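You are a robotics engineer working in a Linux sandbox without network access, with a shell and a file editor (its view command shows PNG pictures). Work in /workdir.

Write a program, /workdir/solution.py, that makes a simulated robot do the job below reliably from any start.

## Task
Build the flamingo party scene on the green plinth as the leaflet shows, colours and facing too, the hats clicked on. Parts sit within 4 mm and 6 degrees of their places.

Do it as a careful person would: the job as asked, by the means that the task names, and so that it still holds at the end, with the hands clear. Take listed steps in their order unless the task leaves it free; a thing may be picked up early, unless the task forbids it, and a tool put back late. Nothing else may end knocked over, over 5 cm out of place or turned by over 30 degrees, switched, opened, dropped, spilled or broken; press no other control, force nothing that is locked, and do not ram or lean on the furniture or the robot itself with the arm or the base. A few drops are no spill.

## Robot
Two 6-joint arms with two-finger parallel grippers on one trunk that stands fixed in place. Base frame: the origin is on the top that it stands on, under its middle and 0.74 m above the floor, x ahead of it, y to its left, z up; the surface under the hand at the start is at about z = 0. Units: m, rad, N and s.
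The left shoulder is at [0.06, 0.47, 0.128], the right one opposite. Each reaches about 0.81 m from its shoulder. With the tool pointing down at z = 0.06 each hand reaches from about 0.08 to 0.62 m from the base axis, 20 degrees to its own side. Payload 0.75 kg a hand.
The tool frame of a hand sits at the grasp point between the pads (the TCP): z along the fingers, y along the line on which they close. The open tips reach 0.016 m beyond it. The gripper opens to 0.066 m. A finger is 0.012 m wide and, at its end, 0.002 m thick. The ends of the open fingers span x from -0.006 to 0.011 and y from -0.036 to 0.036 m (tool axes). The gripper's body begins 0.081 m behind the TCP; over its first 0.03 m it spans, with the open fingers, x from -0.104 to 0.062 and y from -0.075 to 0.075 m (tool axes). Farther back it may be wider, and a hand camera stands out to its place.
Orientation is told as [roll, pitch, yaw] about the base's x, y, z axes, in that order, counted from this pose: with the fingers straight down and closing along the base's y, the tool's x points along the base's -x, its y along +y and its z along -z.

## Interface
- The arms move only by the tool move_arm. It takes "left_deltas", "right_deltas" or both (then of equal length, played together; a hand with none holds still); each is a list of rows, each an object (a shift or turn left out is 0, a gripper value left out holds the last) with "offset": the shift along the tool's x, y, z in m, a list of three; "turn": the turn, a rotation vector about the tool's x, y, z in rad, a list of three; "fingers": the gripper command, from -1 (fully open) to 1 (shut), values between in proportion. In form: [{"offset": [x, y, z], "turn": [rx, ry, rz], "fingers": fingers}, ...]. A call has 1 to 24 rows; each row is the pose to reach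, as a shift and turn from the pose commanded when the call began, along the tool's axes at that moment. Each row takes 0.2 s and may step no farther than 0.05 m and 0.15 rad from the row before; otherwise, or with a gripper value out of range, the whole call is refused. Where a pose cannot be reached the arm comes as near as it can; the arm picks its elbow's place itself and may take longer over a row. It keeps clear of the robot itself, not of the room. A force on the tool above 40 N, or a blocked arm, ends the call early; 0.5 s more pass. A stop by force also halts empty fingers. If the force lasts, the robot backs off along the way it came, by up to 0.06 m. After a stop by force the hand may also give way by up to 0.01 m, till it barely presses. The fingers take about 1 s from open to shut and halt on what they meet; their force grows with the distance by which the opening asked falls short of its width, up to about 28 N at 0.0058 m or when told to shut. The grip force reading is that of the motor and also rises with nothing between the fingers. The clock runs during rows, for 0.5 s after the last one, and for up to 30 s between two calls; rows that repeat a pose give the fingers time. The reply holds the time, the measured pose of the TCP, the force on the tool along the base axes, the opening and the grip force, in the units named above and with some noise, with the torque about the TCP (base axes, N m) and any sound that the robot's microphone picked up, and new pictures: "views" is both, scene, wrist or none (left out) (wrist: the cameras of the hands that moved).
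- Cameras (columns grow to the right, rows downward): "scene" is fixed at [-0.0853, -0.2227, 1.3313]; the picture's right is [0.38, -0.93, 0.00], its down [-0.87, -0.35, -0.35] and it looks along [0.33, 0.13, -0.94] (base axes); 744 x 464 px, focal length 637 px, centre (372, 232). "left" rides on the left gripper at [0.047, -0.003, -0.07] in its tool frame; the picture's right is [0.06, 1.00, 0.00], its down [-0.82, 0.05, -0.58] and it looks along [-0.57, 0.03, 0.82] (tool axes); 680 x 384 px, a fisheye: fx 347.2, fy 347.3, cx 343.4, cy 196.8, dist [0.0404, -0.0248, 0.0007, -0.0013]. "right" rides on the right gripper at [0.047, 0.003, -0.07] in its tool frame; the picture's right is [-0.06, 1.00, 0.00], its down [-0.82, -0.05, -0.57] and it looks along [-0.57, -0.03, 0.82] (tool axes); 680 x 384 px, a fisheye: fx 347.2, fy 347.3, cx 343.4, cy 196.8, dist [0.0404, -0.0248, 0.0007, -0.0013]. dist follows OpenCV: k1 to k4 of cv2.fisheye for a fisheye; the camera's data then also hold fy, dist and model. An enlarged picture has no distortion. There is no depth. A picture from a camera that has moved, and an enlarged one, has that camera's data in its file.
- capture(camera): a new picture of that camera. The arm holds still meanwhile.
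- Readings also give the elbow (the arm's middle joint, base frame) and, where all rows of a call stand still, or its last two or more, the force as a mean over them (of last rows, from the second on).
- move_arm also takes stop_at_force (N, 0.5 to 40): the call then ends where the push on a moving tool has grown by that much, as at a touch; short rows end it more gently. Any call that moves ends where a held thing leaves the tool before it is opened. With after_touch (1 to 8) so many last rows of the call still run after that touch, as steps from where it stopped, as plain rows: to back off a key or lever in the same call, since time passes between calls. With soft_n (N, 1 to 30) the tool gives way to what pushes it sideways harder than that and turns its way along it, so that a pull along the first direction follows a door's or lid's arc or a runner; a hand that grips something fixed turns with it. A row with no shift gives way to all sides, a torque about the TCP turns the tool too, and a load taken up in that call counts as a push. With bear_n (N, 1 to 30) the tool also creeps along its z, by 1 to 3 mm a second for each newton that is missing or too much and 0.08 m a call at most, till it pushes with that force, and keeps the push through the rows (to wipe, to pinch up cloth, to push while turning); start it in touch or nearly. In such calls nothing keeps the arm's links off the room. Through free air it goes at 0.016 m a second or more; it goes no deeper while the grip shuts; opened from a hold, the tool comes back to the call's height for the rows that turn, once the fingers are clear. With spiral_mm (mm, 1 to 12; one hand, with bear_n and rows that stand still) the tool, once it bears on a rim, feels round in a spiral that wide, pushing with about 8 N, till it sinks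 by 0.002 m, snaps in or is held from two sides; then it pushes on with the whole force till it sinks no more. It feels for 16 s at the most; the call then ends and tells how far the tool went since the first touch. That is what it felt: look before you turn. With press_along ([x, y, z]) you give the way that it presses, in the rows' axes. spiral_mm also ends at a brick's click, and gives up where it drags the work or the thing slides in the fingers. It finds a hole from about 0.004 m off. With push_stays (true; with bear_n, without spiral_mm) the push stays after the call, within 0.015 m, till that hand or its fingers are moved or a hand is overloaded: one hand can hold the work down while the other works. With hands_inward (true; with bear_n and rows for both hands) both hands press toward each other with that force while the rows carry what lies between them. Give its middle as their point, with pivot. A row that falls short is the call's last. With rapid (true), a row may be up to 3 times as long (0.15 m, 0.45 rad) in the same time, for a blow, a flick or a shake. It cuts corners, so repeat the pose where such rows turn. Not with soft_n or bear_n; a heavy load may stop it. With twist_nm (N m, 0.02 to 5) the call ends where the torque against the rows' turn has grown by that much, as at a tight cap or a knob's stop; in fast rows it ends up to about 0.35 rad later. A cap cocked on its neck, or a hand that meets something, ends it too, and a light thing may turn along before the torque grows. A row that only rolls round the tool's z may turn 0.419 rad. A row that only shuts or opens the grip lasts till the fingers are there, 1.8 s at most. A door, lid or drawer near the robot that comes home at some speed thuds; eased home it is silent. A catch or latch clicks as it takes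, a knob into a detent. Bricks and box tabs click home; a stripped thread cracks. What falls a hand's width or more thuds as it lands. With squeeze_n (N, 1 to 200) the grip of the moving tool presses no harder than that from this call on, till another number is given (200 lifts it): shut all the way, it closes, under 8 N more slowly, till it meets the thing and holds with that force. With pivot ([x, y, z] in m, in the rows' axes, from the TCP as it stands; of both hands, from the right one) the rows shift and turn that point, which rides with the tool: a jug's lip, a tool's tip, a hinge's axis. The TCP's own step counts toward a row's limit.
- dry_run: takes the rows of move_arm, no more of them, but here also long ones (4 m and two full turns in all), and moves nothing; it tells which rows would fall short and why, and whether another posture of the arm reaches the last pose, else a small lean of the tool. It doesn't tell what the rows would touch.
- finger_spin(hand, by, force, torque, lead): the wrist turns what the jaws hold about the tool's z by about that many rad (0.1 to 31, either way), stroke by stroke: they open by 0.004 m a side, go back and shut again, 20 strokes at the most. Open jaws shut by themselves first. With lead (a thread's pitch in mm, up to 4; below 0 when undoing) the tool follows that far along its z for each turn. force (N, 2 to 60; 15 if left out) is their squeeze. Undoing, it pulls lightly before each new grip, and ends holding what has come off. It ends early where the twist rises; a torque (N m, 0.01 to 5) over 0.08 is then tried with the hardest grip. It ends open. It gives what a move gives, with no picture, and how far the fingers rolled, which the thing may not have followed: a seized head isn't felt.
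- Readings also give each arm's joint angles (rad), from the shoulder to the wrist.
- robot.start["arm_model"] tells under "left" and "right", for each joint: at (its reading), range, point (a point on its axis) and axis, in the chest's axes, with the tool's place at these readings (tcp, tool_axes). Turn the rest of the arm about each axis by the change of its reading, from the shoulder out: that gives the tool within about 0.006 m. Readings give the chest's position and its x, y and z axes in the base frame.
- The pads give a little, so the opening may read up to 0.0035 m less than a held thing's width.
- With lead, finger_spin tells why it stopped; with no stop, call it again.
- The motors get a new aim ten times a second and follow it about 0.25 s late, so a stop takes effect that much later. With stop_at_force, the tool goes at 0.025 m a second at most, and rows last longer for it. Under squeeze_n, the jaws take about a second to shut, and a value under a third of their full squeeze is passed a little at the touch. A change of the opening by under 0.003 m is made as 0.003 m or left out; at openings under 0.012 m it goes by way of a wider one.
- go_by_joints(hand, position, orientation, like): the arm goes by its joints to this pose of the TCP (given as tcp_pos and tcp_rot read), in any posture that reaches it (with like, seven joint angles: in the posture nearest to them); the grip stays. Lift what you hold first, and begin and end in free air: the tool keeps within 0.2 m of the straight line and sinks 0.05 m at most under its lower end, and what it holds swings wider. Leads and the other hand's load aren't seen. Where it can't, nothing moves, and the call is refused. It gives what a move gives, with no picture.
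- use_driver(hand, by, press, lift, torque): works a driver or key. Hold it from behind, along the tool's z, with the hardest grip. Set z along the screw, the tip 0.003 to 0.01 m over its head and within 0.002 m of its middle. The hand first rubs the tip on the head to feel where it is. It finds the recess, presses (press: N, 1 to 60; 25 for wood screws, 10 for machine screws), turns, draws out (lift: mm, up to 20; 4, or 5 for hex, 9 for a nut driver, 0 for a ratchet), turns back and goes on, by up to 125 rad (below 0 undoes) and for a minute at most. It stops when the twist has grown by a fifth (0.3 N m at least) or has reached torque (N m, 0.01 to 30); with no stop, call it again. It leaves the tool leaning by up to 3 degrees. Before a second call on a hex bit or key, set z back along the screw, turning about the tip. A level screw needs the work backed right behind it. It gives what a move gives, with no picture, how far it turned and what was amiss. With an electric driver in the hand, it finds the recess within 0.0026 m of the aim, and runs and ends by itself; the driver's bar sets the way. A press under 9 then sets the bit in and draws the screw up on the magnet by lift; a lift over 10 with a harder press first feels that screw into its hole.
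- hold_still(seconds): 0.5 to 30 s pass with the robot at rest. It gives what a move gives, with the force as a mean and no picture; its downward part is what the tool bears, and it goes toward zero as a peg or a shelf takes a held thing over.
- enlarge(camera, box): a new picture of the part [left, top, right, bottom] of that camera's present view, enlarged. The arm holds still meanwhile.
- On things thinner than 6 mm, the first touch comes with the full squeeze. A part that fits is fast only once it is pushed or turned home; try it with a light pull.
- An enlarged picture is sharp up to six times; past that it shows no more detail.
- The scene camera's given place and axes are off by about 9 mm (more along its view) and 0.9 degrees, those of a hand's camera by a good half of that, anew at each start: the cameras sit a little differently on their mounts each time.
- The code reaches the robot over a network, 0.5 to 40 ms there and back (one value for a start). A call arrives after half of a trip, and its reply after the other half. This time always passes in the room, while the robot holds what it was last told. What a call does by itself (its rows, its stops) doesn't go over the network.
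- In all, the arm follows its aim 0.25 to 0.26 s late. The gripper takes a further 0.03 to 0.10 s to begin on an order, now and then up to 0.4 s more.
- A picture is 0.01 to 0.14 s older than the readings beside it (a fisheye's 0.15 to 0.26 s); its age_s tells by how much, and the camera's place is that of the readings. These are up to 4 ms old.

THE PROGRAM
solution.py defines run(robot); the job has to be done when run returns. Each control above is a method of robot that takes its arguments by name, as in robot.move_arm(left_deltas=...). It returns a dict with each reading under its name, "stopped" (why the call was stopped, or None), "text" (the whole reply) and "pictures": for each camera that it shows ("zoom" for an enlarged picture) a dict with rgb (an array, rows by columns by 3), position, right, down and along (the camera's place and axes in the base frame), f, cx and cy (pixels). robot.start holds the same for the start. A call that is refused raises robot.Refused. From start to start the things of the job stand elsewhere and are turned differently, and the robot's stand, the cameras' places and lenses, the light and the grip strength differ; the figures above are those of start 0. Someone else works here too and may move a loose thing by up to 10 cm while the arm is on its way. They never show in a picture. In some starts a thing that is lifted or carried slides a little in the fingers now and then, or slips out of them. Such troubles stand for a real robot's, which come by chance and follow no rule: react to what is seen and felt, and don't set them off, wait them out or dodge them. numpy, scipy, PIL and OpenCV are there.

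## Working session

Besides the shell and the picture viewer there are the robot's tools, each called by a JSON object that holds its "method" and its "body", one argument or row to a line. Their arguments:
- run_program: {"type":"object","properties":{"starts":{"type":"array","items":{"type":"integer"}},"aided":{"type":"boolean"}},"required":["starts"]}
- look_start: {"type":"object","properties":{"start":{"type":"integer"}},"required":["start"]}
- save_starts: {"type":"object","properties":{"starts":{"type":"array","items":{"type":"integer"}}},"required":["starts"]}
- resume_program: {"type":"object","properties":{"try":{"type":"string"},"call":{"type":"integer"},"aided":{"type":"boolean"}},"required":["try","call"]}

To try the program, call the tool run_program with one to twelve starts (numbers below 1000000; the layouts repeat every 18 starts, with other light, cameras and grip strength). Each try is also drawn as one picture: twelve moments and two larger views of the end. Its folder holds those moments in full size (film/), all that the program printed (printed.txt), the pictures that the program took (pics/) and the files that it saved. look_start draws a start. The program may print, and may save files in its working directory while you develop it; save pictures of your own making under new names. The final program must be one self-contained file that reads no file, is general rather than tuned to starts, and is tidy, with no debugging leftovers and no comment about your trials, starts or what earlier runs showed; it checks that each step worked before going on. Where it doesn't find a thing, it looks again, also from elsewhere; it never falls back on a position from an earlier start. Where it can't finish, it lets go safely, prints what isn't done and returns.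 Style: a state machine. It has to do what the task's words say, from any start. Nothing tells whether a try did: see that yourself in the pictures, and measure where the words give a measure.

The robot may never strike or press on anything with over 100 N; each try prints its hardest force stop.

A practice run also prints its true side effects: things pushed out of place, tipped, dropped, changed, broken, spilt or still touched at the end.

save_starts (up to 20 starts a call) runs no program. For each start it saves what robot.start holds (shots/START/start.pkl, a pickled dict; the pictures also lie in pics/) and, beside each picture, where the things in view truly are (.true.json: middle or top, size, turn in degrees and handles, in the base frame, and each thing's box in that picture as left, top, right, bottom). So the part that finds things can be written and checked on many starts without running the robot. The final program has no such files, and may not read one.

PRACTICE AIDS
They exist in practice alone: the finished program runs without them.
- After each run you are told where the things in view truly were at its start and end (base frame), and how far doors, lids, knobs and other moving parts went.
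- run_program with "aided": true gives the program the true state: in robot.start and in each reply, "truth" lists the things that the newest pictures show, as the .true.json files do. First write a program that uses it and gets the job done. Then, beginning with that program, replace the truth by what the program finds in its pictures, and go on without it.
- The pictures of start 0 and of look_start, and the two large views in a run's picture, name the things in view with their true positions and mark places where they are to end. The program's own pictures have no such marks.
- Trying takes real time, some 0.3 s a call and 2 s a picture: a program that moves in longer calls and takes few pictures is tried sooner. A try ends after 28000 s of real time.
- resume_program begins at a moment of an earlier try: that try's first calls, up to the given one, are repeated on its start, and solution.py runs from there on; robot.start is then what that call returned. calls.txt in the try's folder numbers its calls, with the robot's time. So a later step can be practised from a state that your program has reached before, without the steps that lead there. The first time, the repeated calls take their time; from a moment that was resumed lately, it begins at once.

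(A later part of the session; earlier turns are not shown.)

```bash
cd /workdir && cat src/f_shapes.py src/g_seeing.py
```

```text
# ------------------------------------------------------------ the kit's parts
# A part's frame: origin in the middle of its foot, z up along it; flat parts lie in its yz plane.
# Measures are given in mm. The paint "own" stands for the part's colour.

@dataclass
class Piece:
    """A convex solid: its corners, its paint, and the obstacle that it makes."""
    corners: np.ndarray
    paint: str
    box: np.ndarray


def lathed(profile, paint="own", y=0):
    """A piece turned from (height, radius) pairs."""
    height, radius = np.array(profile).T * MM
    rings = heading(np.arange(20) * 18 * DEG) * radius[:, None, None] + height[:, None, None] * Z + y * MM * Y
    length = np.ptp(height)
    rounding = min(radius.max() if length > 1.5 * radius.max() else 0.6 * radius.max(), length / 2)
    half = np.array([radius.max(), radius.max(), length / 2]) - rounding
    return Piece(rings.reshape(-1, 3), paint, box(pose((0, y * MM, height.min() + length / 2)), half, rounding))


def cut(outline, paint="own", thickness=4):
    """A piece cut from a board along an outline of (y, z) pairs."""
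    outline = np.array(outline, "f4")
    corners = np.array([(x, *point) for x in (-thickness / 2, thickness / 2) for point in outline]) * MM
    middle, size, angle = cv2.minAreaRect(outline)
    T = pose(np.r_[0, middle] * MM) @ turn(0, angle * DEG)
    return Piece(corners, paint, box(T, np.r_[thickness, size] / 2 * MM))


def oblong(left, right, bottom, top):
    return [(left, bottom), (right, bottom), (right, top), (left, top)]


def oval(y, z, half_width, half_height):
    return heading(np.arange(24) * 15 * DEG)[:, :2] * (half_width, half_height) + (y, z)


def strip(a, b, width):
    side = unit(np.subtract(b, a)[::-1] * (1, -1)) * width / 2
    return [a + side, b + side, b - side, a - side]


@dataclass
class Shape:
    kind: str
    pieces: list
    heart: tuple    # the middle of its thickest coloured stretch (y, z)
    marks: list     # points that show a paint: position, the way that they face or 0, paint
    holds: list     # where the fingers may close: place (y, z), width, turn about z or None for any, cost
    turns: int      # how many turns about z leave it alike; 0 for all
    play: tuple     # how far off along x and y its foot still enters its seat
    depth: float = 14

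    def __post_init__(self):
        self.heart = np.r_[0, self.heart] * MM
        self.depth, self.play = self.depth * MM, np.array(self.play) * MM
        self.boxes = np.vstack([piece.box for piece in self.pieces])
        self.corners = np.vstack([piece.corners for piece in self.pieces])
        self.starts = np.cumsum([len(piece.corners) for piece in self.pieces])[:-1]
        self.height = self.corners[:, 2].max()
        self.chamfered = self.turns == 0 and self.depth > 10 * MM
        self.top_heavy = self.turns == 0 and self.height > 0.1
        self.span = self.corners[self.corners[:, 2] < 0.5 * MM, 1].max()
        self.balls = np.vstack([balls_of(row) for row in self.boxes])
        self.mark_points, self.mark_normals = (np.array([np.broadcast_to(m[k], 3) for m in self.marks]) for k in (0, 1))
        self.mark_points = self.mark_points * MM


def balls_of(row):
    """Balls (x, y, z, radius) that fill a rounded box."""
    radius = row[15] + row[12:15].min()
    core = row[12:15] - row[12:15].min()
    spacing = max(5 * MM, core.max() / 6)
    points = np.stack(combinations(*(np.linspace(-h, h, 1 + int(np.ceil(2 * h / spacing - 0.2))) * (h > 0.5 * MM)
                                     for h in core)), -1)
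    return np.c_[points @ row[3:12].reshape(3, 3).T + row[:3], np.full(len(points), radius)]


def balloon(kind, length):
    neck = length - 28.5
    head = [(2, 2.5), (5.8, 6.4), (11.2, 9.3), (17.1, 10.3), (22.2, 9.6), (26.8, 6.4), (28.3, 2.5)]
    pieces = [lathed([(0, 1.45), (1.6, 2.5), (neck, 2.5)], "stick"), lathed([(neck, 3.4), (neck + 2, 2.4)]),
              lathed([(neck + height, radius) for height, radius in head])]
    marks = [((0, 0, neck + height), 0, "own") for height in (3, 7, 17, 25)]
    marks += [((0, 0, height), 0, "stick") for height in np.linspace(4, neck - 4, 5)]
    holds = [((0, neck + 17), 20.5, None, 0)] + [((0, height), 5, None, 2) for height in (neck - 10, neck - 22, 10)]
    return Shape(kind, pieces, (0, neck + 17), marks, holds, 0, (1.1, 1.1))


def flamingo(scale):
    """The flamingo looks along y. Its last piece is the peg for the hat."""
    def drawn(*points):
        return (np.array(points) - (0, 14)) * scale + (0, 14)

    body = oval(0, 0, 20, 12.5) @ turn(2, -8 * DEG)[:2, :2] + (-2, 62)
    legs = [[(y, 14), (y + 1, 32), (y, 51)] for y in (-7, 3)]
    neck = [(14, 65), (19.6, 72), (18.8, 79), (12.6, 87), (10.2, 94), (11.3, 102)]
    outlines = [body, oval(14, 103, 6.6, 6.6), [(-29.3, 53), (-17, 54.2), (-21.5, 64.5)]]
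    outlines += [strip(a, b, width) for line, width in zip(legs + [neck], (4.1, 4.1, 7)) for a, b in zip(line, line[1:])]
    y, crown = drawn((14.9, 110))[0]
    pieces = [cut(oblong(-15, 15, 0, 16))] + [cut(drawn(*outline)) for outline in outlines]
    pieces += [cut(drawn((19, 99), (29, 94), (29.5, 101), (25.5, 106), (20, 107)), None),
               lathed([(crown - 0.5, 2), (crown + 6.4, 2), (crown + 7.5, 1.3), (crown + 8, 0.3)], "stick", y)]
    spots = drawn((13, 61), (-23, 57), (-2, 52), *neck[1:], *((y, z) for y in (-6.5, 3.5) for z in (25, 38)))
    holds = [(spot, 4, 90, cost) for spot, cost in zip(drawn((-2, 62), (18, 76), (13, 100)), (0, 1.5, 2))]
    holds += [(drawn((-1.6, 34))[0], 15 * scale, 0, 4)]
    return Shape("flamingo", pieces, holds[0][0], [((0, *spot), 0, "own") for spot in spots], holds, 1, (0.4, 0.6))


def bunch():
    rounds = [(-16, 25), (-6, 23.5), (6, 23.5), (16, 25), (-8, 35.1), (8, 35.1)]
    pieces = [cut(oblong(-15, 15, 0, 16))] + [cut(oval(*middle, 8, 8.8)) for middle in rounds]
    marks = [((0, y, z), 0, "own") for y, z in ((-21, 23), (21, 23), (-10, 40), (10, 40), (0, 27), (-8, 18), (8, 18))]
    return Shape("bunch", pieces, (0, 27), marks, [((0, 31), 4, 90, 0), ((0, 23.5), 48, 0, 4)], 1, (0.4, 0.6))


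def present():
    corners = [(x * a, y * b, 13.75 + z * c) for x, y, z in itertools.product((-1, 1), repeat=3)
               for a, b, c in np.array([8, 8, 13.75]) - 0.6 * (1 - np.eye(3))]
    pieces = [Piece(np.array(corners) * MM, "own", box(pose(14 * MM * Z), np.array([8, 8, 14]) * MM))]
    marks = [((0, 0, 28), Z, "white"), ((0, 0, 0), -Z, "own")]
    for normal in (X, Y, -X, -Y):
        marks += [(8 * normal + 23 * Z, normal, "white"), (8 * normal + 5 * Z, normal, "own")]
        marks += [(8 * normal + 5 * np.cross(normal, Z) + height * Z, normal, "own") for height in (3, 25)]
    return Shape("present", pieces, (0, 13), marks, [((0, 22), 16, 0, 0), ((0, 22), 16, 90, 0)], 4, (0.75, 0.75))


def hat():
    pieces = [lathed([(0, 8), (9.4, 8)]), lathed([(9.4, 7.5), (14, 5.76)]), lathed([(14, 5.76), (25.5, 1.4)]),
              lathed([(25.3, 1.5), (26.7, 2.85), (29.1, 2.85), (31, 0.7)], "white")]
    marks = [((0, 0, height), 0, "own") for height in (1, 8, 15, 19, 22)] + [((0, 0, 28), 0, "white")]
    return Shape("hat", pieces, (0, 7), marks, [((0, 5), 16, None, 0)], 0, (1.0, 1.0), 8)


def backdrop():
    pieces = [cut(oblong(-50, 50, 0, 14), "pale"), cut(oblong(-65, 65, 14, 166), "pale")]
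    marks = [((0, y, z), 0, "pale") for y in (-61, 0, 61) for z in (19, 100, 162)]
    return Shape("backdrop", pieces, (0, 90), marks, [((y, 140), 4, 90, abs(y) / 20) for y in (-35, 0, 35)], 1, (0.4, 0.5))


@dataclass(eq=False)
class Part:
    colour: str
    shape: Shape
    seat: np.ndarray        # the mouth of its seat, on the plinth or on its bearer
    bearer: "Part" = None
    T: np.ndarray = None    # where it was last seen
    seated: bool = False
    lost_at: np.ndarray = None
    setbacks: float = 0
    trouble: str = "its turn did not come"

    def __str__(self):
        return f"{self.colour} {self.shape.kind}"

    @property
    def heart(self):
        return apply(self.T, self.shape.heart)[0]

    def lose(self):
        if self.T is not None:
            self.lost_at, self.T, self.seated = self.heart, None, False

    def paint(self, name):
        return self.colour if name == "own" else name


def kit():
    """The parts in the leaflet's order."""
    def seat(spot, angle=0):
        return pose((*spot[:2], 0)) @ turn(2, angle * DEG)

    short, tall = balloon("short balloon", 74), balloon("tall balloon", 113)
    flamingos = [Part("orange", flamingo(0.88), seat(SLOTS[4])), Part("pink", flamingo(1), seat(SLOTS[3], 180))]
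    return ([Part(colour, present(), seat(slot)) for colour, slot in zip(("teal", "blue"), SLOTS[6:])]
            + [Part(colour, bunch(), seat(SLOTS[i])) for colour, i in (("pink", 2), ("yellow", 0), ("purple", 1))]
            + [Part(colour, short, seat(HOLES[i]))
               for colour, i in (("pink", 1), ("yellow", 2), ("orange", 0), ("purple", 3))]
            + flamingos
            + [Part(colour, hat(), pose(bearer.shape.corners[-20:].mean(0)), bearer)
               for colour, bearer in zip(("yellow", "teal"), flamingos[::-1])]
            + [Part(colour, tall, seat(HOLES[i]))
               for colour, i in (("purple", 5), ("yellow", 4), ("orange", 6), ("pink", 7))]
            + [Part("pale", backdrop(), seat(SLOTS[5]))])


# ------------------------------------------------------------- seeing the parts

def outline(shape, T, view, spacing):
    """Points on the shape's outline in the view, the way that it runs there, and their pieces."""
    corners = apply(T, shape.corners)
    pixels = view.project(corners).astype("f4")
    hulls = [cv2.convexHull(flat, returnPoints=False)[:, 0] + start
             for flat, start in zip(np.split(pixels, shape.starts), np.r_[0, shape.starts])]
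    a, b = np.concatenate(hulls), np.concatenate([np.roll(hull, -1) for hull in hulls])
    owner = np.repeat(np.arange(len(hulls)), [len(hull) for hull in hulls])
    lengths = norm(pixels[b] - pixels[a], axis=1) + 1e-6
    normals = (pixels[b] - pixels[a])[:, ::-1] * [1, -1] / lengths[:, None]
    ends = np.cumsum(lengths)
    stations = np.arange(0, ends[-1], max(spacing, ends[-1] / 400))
    edge = np.searchsorted(ends, stations)
    share = ((ends[edge] - stations) / lengths[edge])[:, None]
    points = share * corners[a[edge]] + (1 - share) * corners[b[edge]]
    beside = share * pixels[a[edge]] + (1 - share) * pixels[b[edge]] + 1.5 * normals[edge]
    beyond = beside @ normals.T - np.sum(pixels[a] * normals, 1)
    free = (np.maximum.reduceat(beyond, np.flatnonzero(np.diff(owner, prepend=-1)), axis=1) > 0).all(1)
    return points[free], unit(corners[b] - corners[a])[edge[free]], owner[edge[free]]


def find_edges(part, T, view, obstacles, reach):
    """Looks across the outline for the part's edges. Gives the outline's points, the normals of the
    planes of sight through them, how far along these the edges lie, how clear they are, and the count."""
    size = view.pixel_size(apply(T, part.shape.heart)[0])
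    points, tangents, owner = outline(part.shape, T, view, max(1.2 * MM / size, 2.5))
    wanted = np.array([bit(part.paint(p.paint)) if p.paint else 0 for p in part.shape.pieces])[owner]
    rays = unit(points - view.eye)
    planes = unit(np.cross(tangents, rays))
    keep = (wanted > 0) & view.sees(points - 3 * MM * rays, obstacles)
    points, tangents, planes, wanted = points[keep], tangents[keep], planes[keep], wanted[keep]
    pixels, normals = image_normals(view, points, tangents, planes)
    scale = np.sum((view.project(points + 1e-4 * planes) - pixels) * normals, 1) / 1e-4
    reach = int(np.clip(np.ceil(reach / size), 2, 30))
    steps, colours = scan_lines(view, pixels, normals, reach)
    slope = 2 * norm(ndimage.gaussian_filter1d(colours, 1.5, axis=1, order=1), axis=2)
    painted = paints_of(colours) & wanted[:, None] > 0
    within, without = np.roll(painted, 3, 1) | np.roll(painted, 5, 1), np.roll(painted, -4, 1)
    score = np.sqrt(slope) * within * np.where(without, 0.25, 1) * np.exp(-0.5 * (steps / reach) ** 2)
    score *= (slope >= np.roll(slope, 1, 1)) & (slope >= np.roll(slope, -1, 1)) & (slope > 4)
    shift, i, _ = strongest(steps, slope, score)
    n = np.arange(len(i))
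    good = score[n, i] > np.where(wanted & (bit("stick") | bit("pale")), 0.3, 1.5)
    clarity = np.where(without[n, i], np.minimum(slope[n, i] / 20, 1), 1)
    return points[good], planes[good], (shift / scale)[good], clarity[good], len(points)


@dataclass
class Fit:
    T: np.ndarray
    doubt: np.ndarray   # covariance of a shift and a turn about the part's heart, in base axes
    support: float      # the share of the outline that lies on edges
    shifts: np.ndarray  # how far off the part appears in each view


def fit_outline(part, T, views, obstacles, reaches=(5, 3, 1.5), slack=(6 * MM, 0.15)):
    """Moves the part till its outline lies on the views' edges. Each view may be off by its play."""
    prior = np.diag(np.repeat(slack, 3) ** -2.0)
    moved_by, view_shifts = np.zeros(6), np.zeros((len(views), 3))
    for reach in reaches:
        pivot = apply(T, part.shape.heart)[0]
        found = [find_edges(part, shifted(T, shift), view, obstacles, reach * MM)
                 for view, shift in zip(views, view_shifts)]
        which = np.repeat(np.arange(len(views)), [len(f[0]) for f in found])
        points, planes, distances, clarity = (np.concatenate([f[k] for f in found]) for k in range(4))
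        noise = np.array([0.15 * MM + 0.5 * view.pixel_size(pivot) for view in views])[which]
        J = np.zeros((len(points), len(views) + 2, 3))
        J[:, 0], J[:, 1] = planes, np.cross(points - pivot, planes)
        J[np.arange(len(points)), which + 2] = planes
        J = J.reshape(len(points), 3 * len(views) + 6)
        stiffness = block_diag(prior, *(np.eye(3) / view.play ** 2 for view in views))
        now, step = np.r_[moved_by, view_shifts.ravel()], np.zeros(J.shape[1])
        for leniency in (0.5, 0.25, 0.12, 0.06, 0.0):
            spread = noise + leniency * reach * MM
            weights = 0.3 * clarity / (noise ** 2 * (1 + ((distances - J @ step) / spread) ** 2) ** 2)
            information = (J.T * weights) @ J + stiffness
            step = np.linalg.solve(information, J.T @ (weights * distances) - stiffness @ now)
        if part.shape.turns == 0:
            step[3:6] -= T[:3, 2] * (T[:3, 2] @ step[3:6])
        T = pose(pivot) @ from_twist(step[:6]) @ pose(-pivot) @ T
        moved_by, view_shifts = moved_by + step[:6], view_shifts + step[6:].reshape(-1, 3)
    on_edges = clarity @ (np.abs(distances - J @ step) < 2 * noise)
    return Fit(T, inv(information)[:6, :6], on_edges / (10 + sum(f[4] for f in found)), view_shifts)


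def fit_in_hand(part, tool, views, obstacles):
    """Fits a held part. If it isn't where it was taken, it may have slid or swung between the fingers."""
    best = fit_outline(part, part.T, views, obstacles, (7, 5, 3, 1.5, 0.7))
    pads = tool @ pose(8 * MM * Z)
    for swing, slide in itertools.product((0, 0.15, -0.15, 0.3, -0.3, 0.5, -0.5), (0, 7 * MM, 14 * MM, 22 * MM)):
        if best.support > 0.6:
            break
        T = shifted(pads @ turn(1, swing) @ inv(pads) @ part.T, -slide * Z)
        fit = fit_outline(part, T, views, obstacles, (7, 5, 3, 1.5, 0.7))
        best = fit if fit.support > best.support + 0.02 else best
    return best


def likeness(part, poses, views, obstacles):
    """For each pose, the share of the part's marks that show their paint."""
    shape = part.shape
    points, normals = apply(poses, shape.mark_points), shape.mark_normals @ np.swapaxes(poses[..., :3, :3], -1, -2)
    wanted = np.array([bit(part.paint(mark[2])) for mark in shape.marks])
    hits, looks = 0.5, 1.0
    for view in views:
        facing = np.sum(normals * unit(view.eye - points), -1)
        shown = ((facing > 0.35) | (facing == 0)) & view.sees(points, obstacles)
        hits = hits + (shown & (view.lookup(points, view.paints) & wanted > 0)).sum(-1)
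        looks = looks + shown.sum(-1)
    return hits / looks


def find_spots(colour, views, obstacles):
    """The middles of thick things of the colour, the thickest first."""
    points, depths = [np.zeros((0, 3))], []
    for view in views:
        ribbon = int(view.lens["f"] / (34 if colour in ("teal", "blue") else 70)) | 1
        mask = cv2.medianBlur((view.paints & bit(colour) > 0).astype("u1"), 3)
        mask = cv2.morphologyEx(mask, cv2.MORPH_CLOSE, np.ones((ribbon, ribbon)))
        cv2.drawContours(mask, cv2.findContours(mask, cv2.RETR_EXTERNAL, cv2.CHAIN_APPROX_SIMPLE)[0], -1, 1, -1)
        depth = cv2.GaussianBlur(cv2.distanceTransform(mask, cv2.DIST_L2, 3), (5, 5), 0)
        depths.append(depth)
        peaks = ((depth > 2) & (depth == cv2.dilate(depth, np.ones((15, 15))))).astype("u1")
        for pixel in cv2.connectedComponentsWithStats(peaks)[3][1:]:
            line = view.at_height(pixel, np.arange(0.004, 0.135, 0.002)[:, None])
            radius = depth[int(pixel[1]), int(pixel[0])] * view.pixel_size(line)
            points.append(line[(radius > 2.5 * MM) & (radius < 16 * MM) & (norm(line - view.eye, axis=1) < 0.6)])
    points = np.concatenate(points)
    points = points[gaps(obstacles, points) > 1 * MM]

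    def thickness(places):
        total, seen, count = 0.0, 0, 0.5
        for view, depth in zip(views, depths):
            shown = view.covers(places) & (norm(places - view.eye, axis=-1) < 0.55)
            radius = np.minimum(view.lookup(places, depth) * view.pixel_size(places), 11 * MM) * shown
            total, seen, count = total + radius, seen + (radius > 1.5 * MM), count + shown
        return total / count * (seen >= 2)

    spots, scores = [], thickness(points)
    nudges = np.stack(combinations(*[np.arange(-4, 5, 2) * MM] * 3), -1)
    while len(spots) < 22 and scores.max(initial=0) > 1.8 * MM:
        start = points[scores.argmax()]
        around = thickness(start + nudges)
        weights = np.maximum(around - 0.85 * around.max(), 0)
        spots.append(start + weights @ nudges / weights.sum())
        scores[norm(points - start, axis=1) < 19 * MM] = 0
    return spots


def resting_poses(shape, spot):
    """The ways that a part may stand or lie with its heart at the spot."""
    if shape.turns == 0:
        count = 72 if shape.height > 0.05 else 24
        yaw, lean, roll = combinations(np.arange(count) * 360 / count, (60, 72, 82, 92, 103), 0)
        yaw, lean, roll = np.r_[0, yaw], np.r_[0, lean], np.r_[0, roll]
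    else:
        ways = ((0, 0), (180, 0), (90, 0)) if shape.turns == 4 else ((0, 0), (90, 0), (-90, 0), (65, 0), (-65, 0))
        yaw, way = combinations(np.arange(0, 360, 10), np.arange(len(ways)))
        lean, roll = np.array(ways)[way].T
    return pose(spot) @ turn(2, yaw * DEG) @ turn(1, lean * DEG) @ turn(2, roll * DEG) @ pose(-shape.heart)


def shows_text(T, views):
    """Whether the backdrop's front, at the pose T, has the lettering on it."""
    y, z = combinations(np.arange(-34, 35), np.arange(137, 157))
    patch = apply(T, np.c_[0 * y - 2, y, z] * MM)
    facing = [view for view in views if view.covers(patch).all()]
    if not facing:
        return True
    view = max(facing, key=lambda v: abs(unit(v.eye - patch[0]) @ T[:3, 0]) / v.pixel_size(patch[0]))
    dark, usual = np.percentile(view.sample(view.project(patch))[:, 1], (4, 70))
    return (dark < 0.82 * usual) == ((view.eye - patch[0]) @ T[:3, 0] < 0)
```

```bash
cd /workdir && cat src/h_scene.py src/j_landing.py
```

```text
# ---------------------------------------------------------------- the scene

MAT_TOP, RACK_TOP, CLUTTER_TOP = 6 * MM, 22 * MM, 75 * MM


def votes(views, points, *paints):
    """How many views cover each point, and how many of them show each of the paints there."""
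    counts = np.zeros((1 + len(paints),) + points.shape[:-1], "u1")
    for view in views:
        shown = view.covers(points) & (norm(points - view.eye, axis=-1) < 0.5)
        bits = view.lookup(points, view.paints)
        counts += np.array([shown] + [shown & (bits & paint > 0) for paint in paints])
    return counts


def blocks(mask, cell, corner, top, least_area, trim=1):
    """Boxes that stand on the table under the mask's large patches."""
    mask = cv2.morphologyEx(mask.astype("u1"), cv2.MORPH_CLOSE, np.ones((3, 3)))
    mask = cv2.morphologyEx(mask, cv2.MORPH_OPEN, np.ones((11, 11)))
    found = [np.zeros((0, 16))]
    for contour in cv2.findContours(mask, cv2.RETR_EXTERNAL, cv2.CHAIN_APPROX_NONE)[0]:
        if cv2.contourArea(contour) * cell ** 2 > least_area:
            points = contour[:, 0, ::-1] * cell + corner
            angle = cv2.minAreaRect(points.astype("f4"))[2] * DEG
            low, high = np.percentile(points @ turn(2, angle)[:2, :2], (trim, 100 - trim), axis=0)
            T = turn(2, angle) @ pose(np.r_[(low + high) / 2, top / 2])
            found.append(box(T, np.r_[high - low + cell, top] / 2))
    return np.vstack(found)


def find_leaflet(views, plinth):
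    """The leaning plane behind the plinth in which the views agree on the leaflet's green drawings."""
    across, up = combinations(np.arange(-0.3, 0.3, 0.008), np.arange(0.03, 0.36, 0.008))
    sheet = np.c_[0 * up, across, up]
    views = [view for view in views if view.T[:3, 2] @ plinth[:3, 0] > 0.1]

    def plane(foot, lean):
        return plinth @ pose((foot, 0, -PLINTH_TOP)) @ turn(1, lean)

    def agreement(place):
        seen, green = votes(views, apply(plane(*place), sheet), bit("green")).astype(float)
        return np.sum(green * (green - 1)) / (np.sum(green * (seen - 1)) + 100)

    best = max(itertools.product(np.arange(0.14, 0.32, 0.02), np.arange(0.1, 0.6, 0.15)), key=agreement)
    for step in (0.01, 0.005):
        best = max((np.add(best, (i * step, j * step * 8)) for i in (-1, 0, 1) for j in (-1, 0, 1)), key=agreement)
    seen, green = votes(views, apply(plane(*best), sheet), bit("green"))
    drawn = across[(green > 1) & (green > 0.5 * seen)]
    left, right = (drawn.max() + 0.05, drawn.min() - 0.05) if len(drawn) > 50 else (0.3, -0.3)
    return box(plane(*best) @ pose((0.05, (left + right) / 2, 0.2)), (0.052, (left - right) / 2, 0.22))


class Scene:
    """What is known about the table: the plinth, the furniture and the parts."""

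    def __init__(self, plinth, views):
        self.plinth, self.parts = plinth, kit()
        cell, corner = 2.5 * MM, np.array([0.08, -0.5])
        x, y = np.meshgrid(np.arange(0.08, 0.6, cell), np.arange(-0.5, 0.5, cell), indexing="ij")
        self.leaflet = find_leaflet(views, plinth)
        table = np.dstack([x, y, 0 * x])
        in_front = (table - self.leaflet[0, :3]) @ self.leaflet[0, 3:12:3] < -0.055
        seen, dark, white = votes(views, table + MAT_TOP * Z, bit("dark"), bit("white"))
        self.mat = blocks((seen > 0) & (white < 0.5 * seen) & (dark > white) & in_front, cell, corner, MAT_TOP, 0.04)
        seen, wood, ground = votes(views, table + RACK_TOP * Z, bit("wood"), bit("dark") | bit("green"))
        self.racks = blocks((wood > 0.3 * seen) & (ground < 0.15 * seen) & (wood > 1), cell, corner, RACK_TOP, 0.008, 9)
        seen, cloth = votes(views, table + 0.04 * Z, bit("yellow") | bit("blue") | bit("teal"))
        clutter = blocks(cloth > 0.4 * seen, cell, corner, CLUTTER_TOP, 0.004)
        clutter[:, 12:14] += 0.006
        room = [box(pose((1.72, 0, 0)), (1, 2, 2)), capsule(0 * Z, 1.3 * Z, 0.055)]
        room += [box(pose((0, y, 0)), (2, 1, 2)) for y in (-1.63, 1.63)]
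        room += [box(pose(foot * [1, 1, 0]), (0.1, 0.1, 0.03)) for foot in SHOULDERS.values()]
        self.surroundings = np.vstack([self.leaflet, clutter, *room])

    @property
    def floors(self):
        slab = box(self.plinth @ pose(-PLINTH_TOP / 2 * Z), (*PLINTH_HALF, PLINTH_TOP / 2))
        return np.vstack([box(pose(-0.1 * Z), (2, 2, 0.1)), self.mat, self.racks, slab])

    @property
    def furniture(self):
        return np.r_[self.floors, self.surroundings]

    def find_studs(self, views):
        """The small wooden studs that stand on the mat."""
        for mat in self.mat:
            x, y = np.meshgrid(*(np.arange(0.02 - half, half - 0.02, 1.5 * MM) for half in mat[12:14]), indexing="ij")
            points = apply(pose(mat[:3], mat[3:12].reshape(3, 3)), np.dstack([x, y, 0 * x + 7 * MM]))
            seen, wood = votes(views, points, bit("wood"))
            clear = gaps(np.r_[self.floors[2:], self.things()], points) > 8 * MM
            labels, count = ndimage.label((wood > 0.4 * seen) & (wood > 1) & clear)
            for stud in (points[labels == k + 1] for k in range(count)):
                if 6 < len(stud) < 30 and np.ptp(stud, axis=0).max() < 9 * MM:
                    middle = stud.mean(0)
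                    self.surroundings = np.r_[self.surroundings, capsule(middle - 4 * MM * Z, middle + 3 * MM * Z, 2 * MM)]

    def things(self, *without):
        """The parts that are known to be somewhere, as obstacles."""
        return np.vstack([np.zeros((0, 16))] + [moved(part.T, part.shape.boxes) for part in self.parts
                                                if part.T is not None and part not in without])

    def obstacles(self, *without):
        return np.r_[self.furniture, self.things(*without)]

    def mouth(self, part):
        return (part.bearer.T if part.bearer else self.plinth) @ part.seat

    def goal(self, part):
        return self.mouth(part) @ pose(-part.shape.depth * Z)

    def in_seat(self, part, T):
        """Whether a part at the pose T is down in its seat, the right way round. A bearer may have swayed."""
        off = inv(self.goal(part)) @ T
        return bool(norm(off[:2, 3]) < (10 if part.bearer else 4) * MM and abs(off[2, 3]) < 3 * MM
                    and off[2, 2] > np.cos(9 * DEG) and (part.shape.turns != 1 or off[0, 0] > 0.9))

    def sits_right(self, part, T):
        """The same, and that a top-heavy part doesn't lean too far."""
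        middle = apply(inv(self.goal(part)) @ T, part.shape.height / 2 * Z)[0]
        return self.in_seat(part, T) and not (part.shape.top_heavy and norm(middle[:2]) > 3.75 * MM)

    def grounded(self, part):
        """The part's pose, lifted out of the floor where it was seen a little too low."""
        sunk = -gaps(self.floors, apply(part.T, part.shape.corners)).min()
        return shifted(part.T, sunk * Z) if 0 < sunk < 4 * MM else part.T

    def could_rest(self, shape, poses, leeway):
        """Whether a part at each pose would touch something below without lying in it."""
        balls = apply(poses, shape.balls[:, :3])
        clear = gaps(self.floors, balls, shape.balls[:, 3], 0.05)
        plugged = (poses[..., 2, 2] > 0.97) & (np.abs(poses[..., 2, 3] - 14 * MM) < 8 * MM + leeway)
        return plugged | ((clear.min(-1) > -leeway) & (clear.min(-1) < leeway + 0.012))

    def try_pose(self, part, T, views):
        """The pose near T in which the part looks most like the views, and how much it does."""
        heart = apply(T, part.shape.heart)[0]
        others = self.obstacles(part, *(p for p in self.parts if p.T is not None and norm(p.heart - heart) < 0.012))
        views = [view for view in views if view.sees(heart + 0.008 * unit(view.eye - heart), others)]
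        views = sorted(views, key=lambda view: view.pixel_size(heart))[:7]
        if len(views) < 2:
            return 0.0, T
        T = fit_outline(part, T, views, others, (7, 4, 3), (5 * MM, 0.07)).T
        fit = fit_outline(part, T, views, others, (2.5, 1.5))
        return likeness(part, fit.T, views, others) * fit.support, fit.T

    def try_poses(self, part, poses, views):
        """The best that comes of the likeliest few of the poses."""
        best = (0.0, None)
        scores = likeness(part, poses, views, self.floors) + 0.3 * (poses[:, 2, 2] > 0.99)
        for _ in range(4):
            if scores.max(initial=0) < max(0.55, best[0]):
                break
            first = poses[scores.argmax()]
            score, T = self.try_pose(part, first, views)
            if score > best[0] and self.could_rest(part.shape, T, 4 * MM):
                best = score, T
            alike = [0, 2] if part.shape.turns == 1 else [2]
            scores[(np.sum(poses[:, :3, alike] * first[:3, alike], 1) > np.cos(20 * DEG)).all(1)
                   & (norm(poses[:, :3, 3] - first[:3, 3], axis=1) < 0.012 + part.shape.height * (len(alike) == 1))] = 0
        return best

    def try_at(self, part, spot, views):
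        poses = resting_poses(part.shape, spot)
        views = sorted((view for view in views if view.covers(spot)), key=lambda view: view.pixel_size(spot))[:9]
        return self.try_poses(part, poses[self.could_rest(part.shape, poses, 7 * MM)], views)

    def try_in_racks(self, part, views):
        """The backdrop has no telling colour: it is looked for standing anywhere in a rack."""
        poses = [np.zeros((0, 4, 4))]
        for rack, k in itertools.product(self.racks, (0, 1)):
            x, y = combinations(np.arange(-rack[12 + k], rack[12 + k], 0.005), np.arange(-0.02, 0.021, 0.005))
            foot = pose((*rack[:2], RACK_TOP - part.shape.depth), rack[3:12].reshape(3, 3))
            poses.append(foot @ turn(2, k * np.pi / 2) @ pose(np.c_[x, y, 0 * x]))
        return self.try_poses(part, np.concatenate(poses), views)

    def find(self, parts, views):
        """Looks for the parts in the views. Those that aren't found are left without a pose."""
        before = {part: part.T for part in parts if part.T is not None}
        for part in parts:
            part.lose()
        for colour in sorted({part.colour for part in parts}, key=list(PAINTS).index):
            wanted = [part for part in parts if part.colour == colour]
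            unlike = [part for part in self.parts if part.colour != colour]
            trials = [(*self.try_pose(part, before[part], views), part) for part in wanted if part in before]
            if colour == "pale":
                trials += [(*self.try_in_racks(part, views), part) for part in wanted]
            else:
                spots = [spot for spot in find_spots(colour, views, self.furniture)
                         if gaps(self.things(*unlike), spot) > 3 * MM]
                trials += [(*self.try_at(part, spot, views), part) for part in wanted for spot in spots]
            for score, T, part in sorted(trials, key=lambda trial: -trial[0]):
                if score > 0 and part.T is None and gaps(self.things(*unlike), apply(T, part.shape.heart)) > 2 * MM:
                    if score > (0.22 if part in before and norm((T - before[part])[:3, 3]) < 6 * MM else 0.35):
                        part.T = self.tidied(part.shape, T, views)
                        log("found", str(part), float(score), 1000 * part.heart, part.T[:3, 2])
                    elif part.lost_at is None:
                        part.lost_at = apply(T, part.shape.heart)[0]

    def tidied(self, shape, T, views):
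        """Of the poses with the same outline: a lying round part's level one, or the one that faces right."""
        if shape.turns == 0:
            return pose(T[:3, 3], frame(T[:3, 2], -Z if T[2, 2] < 0.95 else X))
        backwards = (shape.kind == "bunch" and T[:3, 0] @ self.plinth[:3, 0] < 0
                     or shape.kind == "backdrop" and not shows_text(T, views))
        return T @ turn(2, np.pi * backwards)

    def move_plinth(self, plinth):
        for part in self.parts:
            if part.seated:
                part.T = plinth @ inv(self.plinth) @ part.T
        self.plinth = plinth

    def find_plinth(self, views):
        """Finds the plinth by its rims where it was; else where it takes in most of the green in the views."""
        if self.register(views) == len(views):
            return True
        cell, before, best = 2 * MM, self.plinth, (0, self.plinth)
        x, y = np.meshgrid(np.arange(-0.18, 0.18, cell), np.arange(-0.25, 0.25, cell), indexing="ij")
        for T in self.plinth @ turn(2, np.arange(-30, 31, 2) * DEG):
            seen, green = votes(views, apply(T, np.dstack([x, y, 0 * x])), bit("green"))
            filled = ndimage.uniform_filter((green > 1) * (green / np.maximum(seen, 1)), np.round(2 * PLINTH_HALF / cell))
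            i = filled.argmax()
            best = max(best, (filled.max(), T @ pose((x.flat[i], y.flat[i], 0))), key=lambda b: b[0])
        self.move_plinth(best[1])
        found = self.register(views, 0.55) == len(views)
        if not found:
            self.move_plinth(before)
        return found

    def register(self, views, share=0.3):
        """Follows the plinth's small shifts by its rims, and sets the views' poses by them.
        Tells in how many of the views that share of the rims was found."""
        things, cameras = self.things() + 1.5 * MM * np.eye(16)[15], {}
        for view in views:
            rims = apply(self.plinth, RIMS)
            usable = view.sees(rims + 0.5 * MM * Z, things)
            if usable.sum() > 20:
                size = view.pixel_size(rims[usable]).mean()
                reaches = [int(np.clip(reach * MM / size, 2, 50)) for reach in (7, 3.5, 2, 1, 0.5)]
                T, _, count = fit_camera(view, inv(self.plinth) @ view.T, reaches, usable,
                                         np.repeat([3 * MM, 0.006], 3))
                if count > max(16, share * usable.sum()):
                    cameras[view] = T
        if cameras:
            drift = np.mean([to_twist(inv(self.plinth) @ view.T @ inv(T)) for view, T in cameras.items()], 0)
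            self.move_plinth(self.plinth @ from_twist(drift * [1, 1, 0, 0, 0, 1]))
        for view, T in cameras.items():
            view.T, view.play = self.plinth @ T, 0.15 * MM
        return len(cameras)

    def register_on(self, bearer, views):
        """The same on a seated part: finds just how it stands, and sets the views' poses by it."""
        fit = fit_outline(bearer, bearer.T, views, self.obstacles(bearer), (6, 4, 3, 1.5, 0.7))
        log("bearer", float(fit.support), 1000 * to_twist(inv(bearer.T) @ fit.T), 1000 * fit.shifts.ravel())
        if fit.support > 0.4:
            bearer.T = fit.T
            for view, shift in zip(views, fit.shifts):
                view.T, view.play = shifted(view.T, -shift), 0.15 * MM
        return len(views) * (fit.support > 0.4)


# ------------------------------------------------------------------ seating

NEARBY = np.dstack(np.meshgrid(*[np.arange(-35, 36) * 0.1 * MM] * 2, indexing="ij"))


class Landing:
    """Brings a held part's foot into its seat. The joints stick and slip, so the part is made to hover
    again and again till it hangs right. Then the shoulder alone lowers it, on an arc that is known."""

    def __init__(self, grip, shape):
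        self.grip, self.arm, self.shape, self.mouth = grip, grip.arm, shape, None
        self.belief = (1 + np.sum(NEARBY ** 2, -1) / (0.7 * MM) ** 2) ** -3     # where the seat truly is
        self.lag = np.zeros(6)

    def joints(self, twist):
        return self.arm.joints_for(self.mouth @ from_twist(twist) @ self.grip.G)

    def foot(self, q=None):
        """The foot's shift and turn from the mouth."""
        return to_twist(inv(self.mouth) @ self.arm.tool_at(self.arm.q if q is None else q) @ inv(self.grip.G))

    @property
    def depth(self):
        return -self.foot()[2]

    def swung(self, q, height):
        """The joint angles with the shoulder turned till the foot is at the height."""
        for _ in range(2):
            now, then = self.foot(q + np.outer((0, 1e-3), SHOULDER))[:, 2]
            q = q + SHOULDER * 1e-3 * (height - now) / (then - now)
        return q

    def enters(self, foot):
        """For each place where the seat may be, the chance that the foot enters it."""
        play = np.maximum(self.shape.play - [abs(foot[5]) * self.shape.span, 0], 0.02 * MM)
        edges = np.tanh((NEARBY - foot[:2] + [[[play]], [[-play]]]) / (0.4 * MM))
        return np.prod(edges[0] - edges[1], -1) / 4

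    def hover(self):
        """Hovers till the foot hangs over the likeliest place."""
        chances = cv2.filter2D(self.belief, -1, self.enters(np.zeros(6)), borderType=cv2.BORDER_CONSTANT)
        wanted = np.r_[NEARBY.reshape(-1, 2)[chances.argmax()], 0, 0, 0, 0]
        for fussiness in np.linspace(0.88, 0.1, 30):
            q = self.joints(wanted - self.lag * [1, 1, 0, 0, 0, 1])
            self.arm.follow([self.swung(q, 15 * MM)] * 2, self.swung(q, 6 * MM - self.lag[2]), hold=2)
            foot = self.foot(self.swung(self.arm.q, 0))
            self.lag += 0.4 * (foot - wanted - (self.depth + 6 * MM) * np.eye(6)[2])
            log("   hover", 1000 * foot, -1000 * self.depth, float(np.sum(self.belief * self.enters(foot)) / chances.max()))
            if np.sum(self.belief * self.enters(foot)) > fussiness * chances.max():
                break
        return foot

    def touch_down(self):
        """One try; tells whether the foot went in. If not, the foot is lifted again."""
        foot, q = self.hover(), self.arm.q
        for aim, least, enough in np.array([(3.5, 1, 2.6), (7, 3.5, 3.5)]) * MM:
            self.arm.send(np.array([self.arm.aim_for(self.swung(q, -aim), SHOULDER)] * 2))
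            log("  touch", 1000 * foot[[0, 1, 5]], 1000 * self.foot()[:3], self.arm.reply[self.arm.side + "_ft_force"])
            if self.depth > enough:
                return True
            if self.depth < least:
                break
        if self.shape.chamfered and self.push(4.5 * MM, 3):
            return True
        if self.depth > -1.5 * MM:
            self.belief *= 1 - 0.85 * self.enters(foot)
        self.arm.send(np.array([self.arm.aim_for(self.swung(q, 10 * MM), -SHOULDER)] * 2))
        return False

    def push(self, depth, force=0.0):
        """Moves the foot straight down to the depth and presses there; tells whether it gets that deep."""
        q = self.joints(np.r_[self.foot()[:2], -depth, 0, 0, 0])
        torque = -force * rates(self.foot, q)[2]
        aim = self.arm.aim_for(q, np.clip((q - self.arm.q) / 0.005 + torque / 0.5, -1, 1)) + torque / STIFFNESS
        self.arm.send(np.linspace(self.arm.aim, aim, 3)[[1, 2, 2]])
        log("  push", 1000 * depth, force, 1000 * self.foot(), self.arm.reply[self.arm.side + "_ft_force"], [l for l in self.arm.reply["text"].split("\n") if not l.startswith(("left", "right", "chest", "t:"))])
        return self.depth > depth - 1.5 * MM

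    def slide_home(self):
        """Lets a loose fit down to the bottom of its seat."""
        self.push(0.65 * self.shape.depth)
        return any(self.push(self.shape.depth, force) for force in (1, 4, 7)) or self.depth > self.shape.depth - 3 * MM

    def click_home(self):
        """Presses a push fit harder and harder till it snaps. Where the fingers slide, they take it anew."""
        for _ in range(3):
            start = self.arm.q
            for force in range(3, 25, 3):
                if self.arm.heard_snap or self.depth > self.shape.depth + 2.5 * MM:
                    break
                self.push(self.depth, force)
            if self.arm.heard_snap:
                return True
            self.arm.follow(self.arm.q)
            self.arm.grip(self.grip.opening)
            self.arm.follow(start, hold=2)
            self.arm.grip(0)
        return False
```

```bash
cd /workdir && cat src/i_planning.py
```

```text
# ---------------------------------------------------------------- planning

FREE = 14 * MM      # the room that a hand keeps in transit
LIFT = 20 * MM      # how far a part goes straight up from where it is taken
FOREARM_RADII = np.array([0.08, 0.05, 0.05, 0.05, 0.05])
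RANDOM = np.random.default_rng(0)


@dataclass
class Hand:
    """An arm with its fingers so far open, carrying balls (in the tool frame) past obstacles."""
    arm: Arm
    obstacles: np.ndarray
    opening: float = OPEN
    load: np.ndarray = None

    def gaps(self, q, horizon=0.025):
        """The room around each ball of the hand and the forearm; none where the joints can't go."""
        q = np.atleast_2d(q)
        balls = hand_balls(round(self.opening, 3))
        room = np.full((len(q), len(balls) + 6), -1.0)
        able = joint_room(q - self.arm.offsets) > 0
        elbow, wrist, tool = forward(self.arm.side, q[able])
        centres = apply(self.arm.base @ tool, balls[:, :3])
        forearm = np.linspace(elbow, wrist, 6, axis=1)[:, :5]
        shoulder, radii = SHOULDERS[self.arm.side], balls[:, 3]
        own = np.c_[off_line(centres[:, -25:-4], wrist[:, None], elbow[:, None]) - radii[-25:-4] - 0.04,
                    off_line(centres[:, ::3], shoulder * [1, 1, 0], shoulder * [1, 1, 0.9]) - radii[::3] - 0.108,
                    off_line(centres[:, -25:], shoulder, elbow[:, None]) - radii[-25:] - 0.066]
        others = gaps(self.arm.other.boxes(), centres, balls[:, 3] + 0.012, horizon)
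        room[able] = np.c_[np.minimum(gaps(self.obstacles, centres, balls[:, 3], horizon), others),
                           gaps(np.r_[self.obstacles, self.arm.other.boxes()], forearm, FOREARM_RADII, horizon),
                           np.where(own.min(1, initial=1) > 0, horizon, -1)]
        return room

    def load_gaps(self, q, obstacles):
        if self.load is None:
            return np.full(len(q), 1.0)
        return gaps(obstacles, apply(self.arm.tool_at(q), self.load[:, :3]), self.load[:, 3]).min(1)

    def room(self, q):
        q = np.atleast_2d(q)
        return np.minimum(self.gaps(q).min(1), self.load_gaps(q, np.r_[self.obstacles, self.arm.other.boxes()]))

    def way_out(self, T, rise=0.0):
        """Joint angles from the tool pose straight up by the rise, then straight on into free air."""
        ways, distances = [], np.arange(0, 0.22, 0.008)
        homeward = unit((SHOULDERS[self.arm.side] - T[:3, 3]) * [1, 1, 0])
        for direction in (Z, -T[:3, 2], unit(Z - T[:3, 2]), unit(Z + homeward)):
            shifts = np.outer(np.minimum(distances, rise), Z) + np.outer(np.maximum(distances - rise, 0), direction)
            q = self.arm.joints_for(shifted(T, shifts))
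            room, load = self.gaps(q), self.load_gaps(q, self.obstacles)
            hand, fingers = room.min(1), room[:, :FINGER_BALLS].min(1)
            tight = np.minimum(hand, np.where(distances <= rise, 1, load))
            smooth = np.abs(np.diff(q, axis=0, prepend=q[:1])).max(1) < 0.2
            reached = np.logical_and.accumulate(smooth & (tight > np.clip(hand[0], -0.01, 2 * MM) - 1 * MM))
            free = reached & (np.minimum(fingers, load) > FREE + 3 * MM) & (distances > 0.03)
            cost = np.cumsum(np.exp(-tight.clip(0) / (4 * MM)) + 0.03) + 500 * (FREE + 3 * MM - hand).clip(0)
            ways += [(cost[end], q[:end + 1]) for end in np.flatnonzero(free)]
        return min(ways, key=lambda way: way[0])[1] if ways else None

    def passable(self, a, b):
        count = 3 + int(np.abs(b - a) @ [0.7, 0.7, 0.5, 0.25, 0.3, 0.12] / 0.014)
        room = self.room(np.linspace(a, b, count))
        from_end = np.minimum(np.arange(count), np.arange(count)[::-1])
        return (room > np.minimum(FREE, min(room[0], room[-1]) - 2 * MM + 1.5 * MM * from_end))[1:-1].all()

    def route(self, start, goal):
        """Corners of a free path in joint space, found by lazy search among likely and random stops."""
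        if self.passable(start, goal):
            return [goal]
        ends = np.array([start, goal])
        shifts = np.array([Z * h for h in (0.04, 0.09, 0.16)] + [(-0.06, 0, 0.05), (0, 0.06, 0.03), (0, -0.06, 0.03)])[:, None]
        stops = np.vstack([*self.arm.joints_for(shifted(self.arm.tool_at(ends), shifts)), rest_joints(self.arm),
                           *(q + [0, -back, 0, 0, 0, 0] for q in (start, goal, ends.mean(0)) for back in (0.25, 0.6))])
        nodes, verdicts = ends, {(0, 1): False}
        for _ in range(7):
            nodes = np.r_[nodes, stops[self.room(stops) > FREE]]
            lengths = (np.abs(nodes[:, None] - nodes) * [3, 3, 2, 1, 1, 1]).max(-1) + 0.3
            for _ in range(40):
                for edge in (edge for edge, good in verdicts.items() if not good):
                    lengths[edge] = lengths[edge[::-1]] = np.inf
                before = dijkstra(lengths, indices=1, return_predecessors=True)[1]
                path = [0]
                while before[path[-1]] >= 0:
                    path.append(before[path[-1]])
                if path[-1] != 1:
                    break
                for edge in map(tuple, np.sort(np.c_[path[:-1], path[1:]])):
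                    if edge not in verdicts:
                        verdicts[edge] = self.passable(*nodes[list(edge)])
                    if not verdicts[edge]:
                        break
                else:
                    return list(nodes[path[1:]])
            stops = np.r_[nodes[RANDOM.integers(len(nodes), size=12)] + RANDOM.normal(0, 0.25, (12, 6)),
                          np.repeat(ends, 5, 0) + RANDOM.normal(0, 0.12, (10, 6))]
        return None

    def go(self, goal, *then, hold=1):
        route = self.route(self.arm.q, goal)
        if route is None:
            raise Setback(f"the {self.arm.side} arm found no free path")
        self.arm.follow(*route, *then, hold=hold)


def rest_joints(arm):
    return arm.joints_for(pose(SHOULDERS[arm.side] * [1, 0.9, 0] + [0.17, 0, 0.3], FINGERS_DOWN))


def viewpoints(arm, obstacles, sights, screens, elevations, distances, shunned):
    """The routes to two places from which the hand's camera sees the sights past the screens, from
    different sides and, if it can, away from the shunned places."""
    azimuth, elevation, distance, roll = combinations(np.arange(0, 360, 15) * DEG, np.array(elevations) * DEG,
                                                      distances, (0, -0.7, 0.7))
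    q = arm.sighting(sights.mean(0), azimuth, elevation, distance, roll)
    able = np.flatnonzero(joint_room(q - arm.offsets) > 0.05)
    hand = Hand(arm, obstacles)
    able = able[hand.room(q[able]) > FREE + 4 * MM]
    q, rays = q[able], heading(azimuth, -elevation)[able]
    eyes = (arm.tool_at(q) @ arm.mount)[:, None, :3, 3]
    shown = 1 - hidden(np.r_[screens, arm.other.boxes()], eyes, sights + 3 * MM * unit(eyes - sights)).mean(1)
    cost = (6 * (1 - shown) + 4 * distance[able] + 0.3 * np.abs(roll[able]) + np.where(shown < 0.3, 50, 0)
            + 1.5 * np.exp(-(norm(eyes - np.reshape(shunned, (-1, 3)), axis=-1) / 0.05) ** 2).sum(1)
            + 1.5 * np.abs(elevation[able] - elevations[0] * DEG) + 0.3 * np.exp(-joint_room(q) / 0.2))
    crossing = norm(np.cross(rays[:, None], rays), axis=-1)
    travel = 0.25 * np.abs(q[:, None] - q).max(-1)
    pairs = cost[:, None] + cost + travel + 0.12 * np.abs(q - arm.q).max(-1)[:, None] + 1.2 / (crossing + 0.05)
    for _ in range(6):
        if not len(q) or pairs.min() > 40:
            break
        i, j = np.unravel_index(pairs.argmin(), pairs.shape)
        first = hand.route(arm.q, q[i])
        second = first and hand.route(q[i], q[j])
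        if second:
            return first, second
        alike = np.abs(q - q[j if first else i]).max(1) < 0.25
        pairs[alike], pairs[:, alike] = np.inf, np.inf
    raise Setback(f"the {arm.side} hand found nowhere to look from")


@dataclass
class Grip:
    arm: Arm
    G: np.ndarray       # the tool's pose in the part's frame
    width: float
    opening: float
    cost: float = 0.0
    setbacks: float = 0.0

    def hand(self, obstacles, shape=None):
        """The hand with open fingers, or with the part between them."""
        if shape is None:
            return Hand(self.arm, obstacles, self.opening)
        return Hand(self.arm, obstacles, self.width, np.c_[apply(inv(self.G), shape.balls[:, :3]), shape.balls[:, 3]])

    def works_at(self, T, shape, obstacles, rise=LIFT):
        """Whether the hand can come and go at the part's pose T, both with the part and without it."""
        empty, loaded = self.hand(np.r_[obstacles, moved(T, shape.boxes)]), self.hand(obstacles, shape)
        return (loaded.gaps(self.arm.joints_for(T @ self.G)).min() > -1.5 * MM
                and empty.way_out(T @ self.G) is not None and loaded.way_out(T @ self.G, rise) is not None)

    def easiest(self, poses, obstacles, least_room=0.0):
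        """Those of the part's poses that the hand can reach, the easiest first."""
        effort = strain(self.hand(obstacles), poses @ self.G, least_room)
        return poses[effort.argsort()[:np.isfinite(effort).sum()]]


def strain(hand, T, least_room=0.0):
    """How awkward each tool pose is; infinite where the hand can't be."""
    q = hand.arm.joints_for(T.reshape(-1, 4, 4))
    room = hand.gaps(q, 0.016)
    spare = np.where(hand_balls(OPEN)[:, 2] > 0, 1.5 * MM, 4 * MM)
    cost = (0.4 * np.exp(-room[:, :len(spare)].clip(0) / spare).sum(1) + 2 * np.exp(-joint_room(q).clip(0) / 0.12)
            + 0.6 * (1 + T[..., 2, 2].ravel()) + 0.15 * np.abs(q[:, 5]) + 1.5 * np.exp((0.45 - q[:, 2]) / 0.3))
    return np.where(room.min(1) > least_room, cost, np.inf).reshape(T.shape[:-2])


def seated_poses(goal, shape):
    turns = shape.turns or 24
    return goal @ turn(2, np.arange(turns) * 2 * np.pi / turns)


def grips(arm, shape, T, obstacles, goal=None, skew=0, spare=7):
    """The ways to hold a part that lies at T; given a goal, only those that can seat it there.
    The fingers come with so many mm to spare, turned askew by so many degrees."""
    found = []
    for spot, width, spin, penalty in shape.holds:
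        if skew and (spin is not None or width < 10):
            continue
        spins = np.arange(0, 360, 15) if spin is None else np.array([spin, spin + 180])
        width, tips = width * MM, (13, 10, 8, 6, 4.5, 3) if width > 10 else (13, 7, 4, 2.5)
        spin, tilt, tip = np.meshgrid(spins * DEG, np.arange(-110, 111, 10) * DEG, np.array(tips) * MM, indexing="ij")
        hold = pose(np.r_[0, spot] * MM) @ turn(2, spin)
        reach = pose(axes=FINGERS_DOWN) @ pose((tip - 16 * MM)[..., None] * Z - 2.5 * MM * X)
        G = hold @ turn(0, skew * DEG) @ turn(1, tilt) @ reach
        opening = width + (spare + abs(skew) / 15) * MM
        balls = hand_balls(round(opening if skew else width, 3))
        fits = gaps(shape.boxes, apply(G[0], balls[:, :3]), balls[:, 3], 0.002).min(-1) > -1 * MM
        level = np.abs((T @ G)[..., 2, 1])
        usable = fits & (level < min(level.min() + 0.3, 0.6)) & ((T @ G)[..., 2, 2] < 0.1)
        hand = Hand(arm, obstacles, opening)
        cost = np.full(spin.shape, np.inf)
        cost[usable] = strain(hand, T @ G[usable])
        cost += 2 * level + 0.25 * (13 - tip / MM) + penalty
        if goal is not None:
            wanted = np.isfinite(cost).any(0)
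            seating = seated_poses(goal, shape)[:, None, None] @ G[:1 + (shape.turns == 1), wanted]
            stretched = joint_room(arm.joints_for(shifted(seating, shape.height * Z))) < 0
            cost[:, wanted] += np.min(strain(hand, seating) + stretched, 0)
        found += [Grip(arm, G[i], width, opening, cost[i]) for i in zip(*np.nonzero(np.isfinite(cost)))]
    return found


def workable_grips(scene, part, arms, obstacles, **options):
    """The grips that the hand can reach and leave, the best first. After setbacks, others get their turn."""
    T = scene.grounded(part)
    found = [grip for arm in arms for grip in grips(arm, part.shape, T, obstacles, **options)]
    found.sort(key=lambda grip: grip.cost + RANDOM.normal(0, 0.25 * part.setbacks))
    return (grip for grip in found[:40] if grip.works_at(T, part.shape, obstacles))


def direct_grip(scene, part, arms, obstacles):
    """The best grip that takes the part from where it is to its seat, or None."""
    seats = seated_poses(scene.goal(part), part.shape)
    return next((grip for grip in workable_grips(scene, part, arms, obstacles, goal=seats[0])
                 for seat in grip.easiest(seats, obstacles)[:2]
                 if grip.works_at(seat, part.shape, obstacles, part.shape.depth + LIFT)), None)


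def any_grips(scene, part, arms, obstacles):
    """Grips that can lift the part: plain ones first, then askew, then with little room to spare."""
    for spare, skew in itertools.product((7, 4), (0, 25, -25, 45, -45, 60, -60)):
        yield from itertools.islice(workable_grips(scene, part, arms, obstacles, skew=skew, spare=spare), 2)


def laid_down(shape, G):
    """The part's turn when it rests on the table, under the hand that holds it."""
    if shape.turns == 0:
        down = heading(np.arctan2(G[1, 2], G[0, 2]), (13 if shape.kind == "hat" else -7) * DEG)
    else:
        down = np.sign(G[:3, 2]) * (np.arange(3) == np.abs(G[:3, 2]).argmax())
    return pose(axes=FINGERS_DOWN @ frame(down, G[:3, 0]).T)


def easiest_places(scene, part, grip):
    """For each way to turn the held part, the roomy place on the bare table that the hand reaches best."""
    T = laid_down(part.shape, grip.G) @ pose(-part.shape.heart)
    x, y = combinations(np.arange(0.12, 0.31, 0.04), np.arange(-0.32, 0.33, 0.04))
    low = apply(T, part.shape.corners)[:, 2].min()
    others = np.r_[scene.surroundings, scene.things(part)]
    for yaw in np.arange(0, 360, 30) * DEG:
        places = shifted(turn(2, yaw) @ T, np.c_[x, y, 0 * x - low])
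        balls = apply(places, part.shape.balls[:, :3])
        places = places[gaps(np.r_[scene.floors[1:], others], balls, part.shape.balls[:, 3]).min(1) > 0.025]
        room = gaps(others, places[:, :3, 3], horizon=0.1)
        effort = strain(grip.hand(scene.obstacles(part)), places @ grip.G) - 30 * room
        if np.isfinite(effort).any():
            yield effort.min(), places[effort.argmin()]


def better_place(scene, part, grip, arms):
    """Where to put the part down with this grip so that it is easy to take to its seat; or None."""
    obstacles, trials = scene.obstacles(part), []
    for effort, place in easiest_places(scene, part, grip):
        later = [g.cost for arm in arms for g in grips(arm, part.shape, place, obstacles, scene.goal(part))]
        trials.append((min(later, default=50) + 0.3 * effort, place))
    places = (place for _, place in sorted(trials, key=lambda trial: trial[0]))
    return next((place for place in places if grip.works_at(place, part.shape, obstacles)), None)
```

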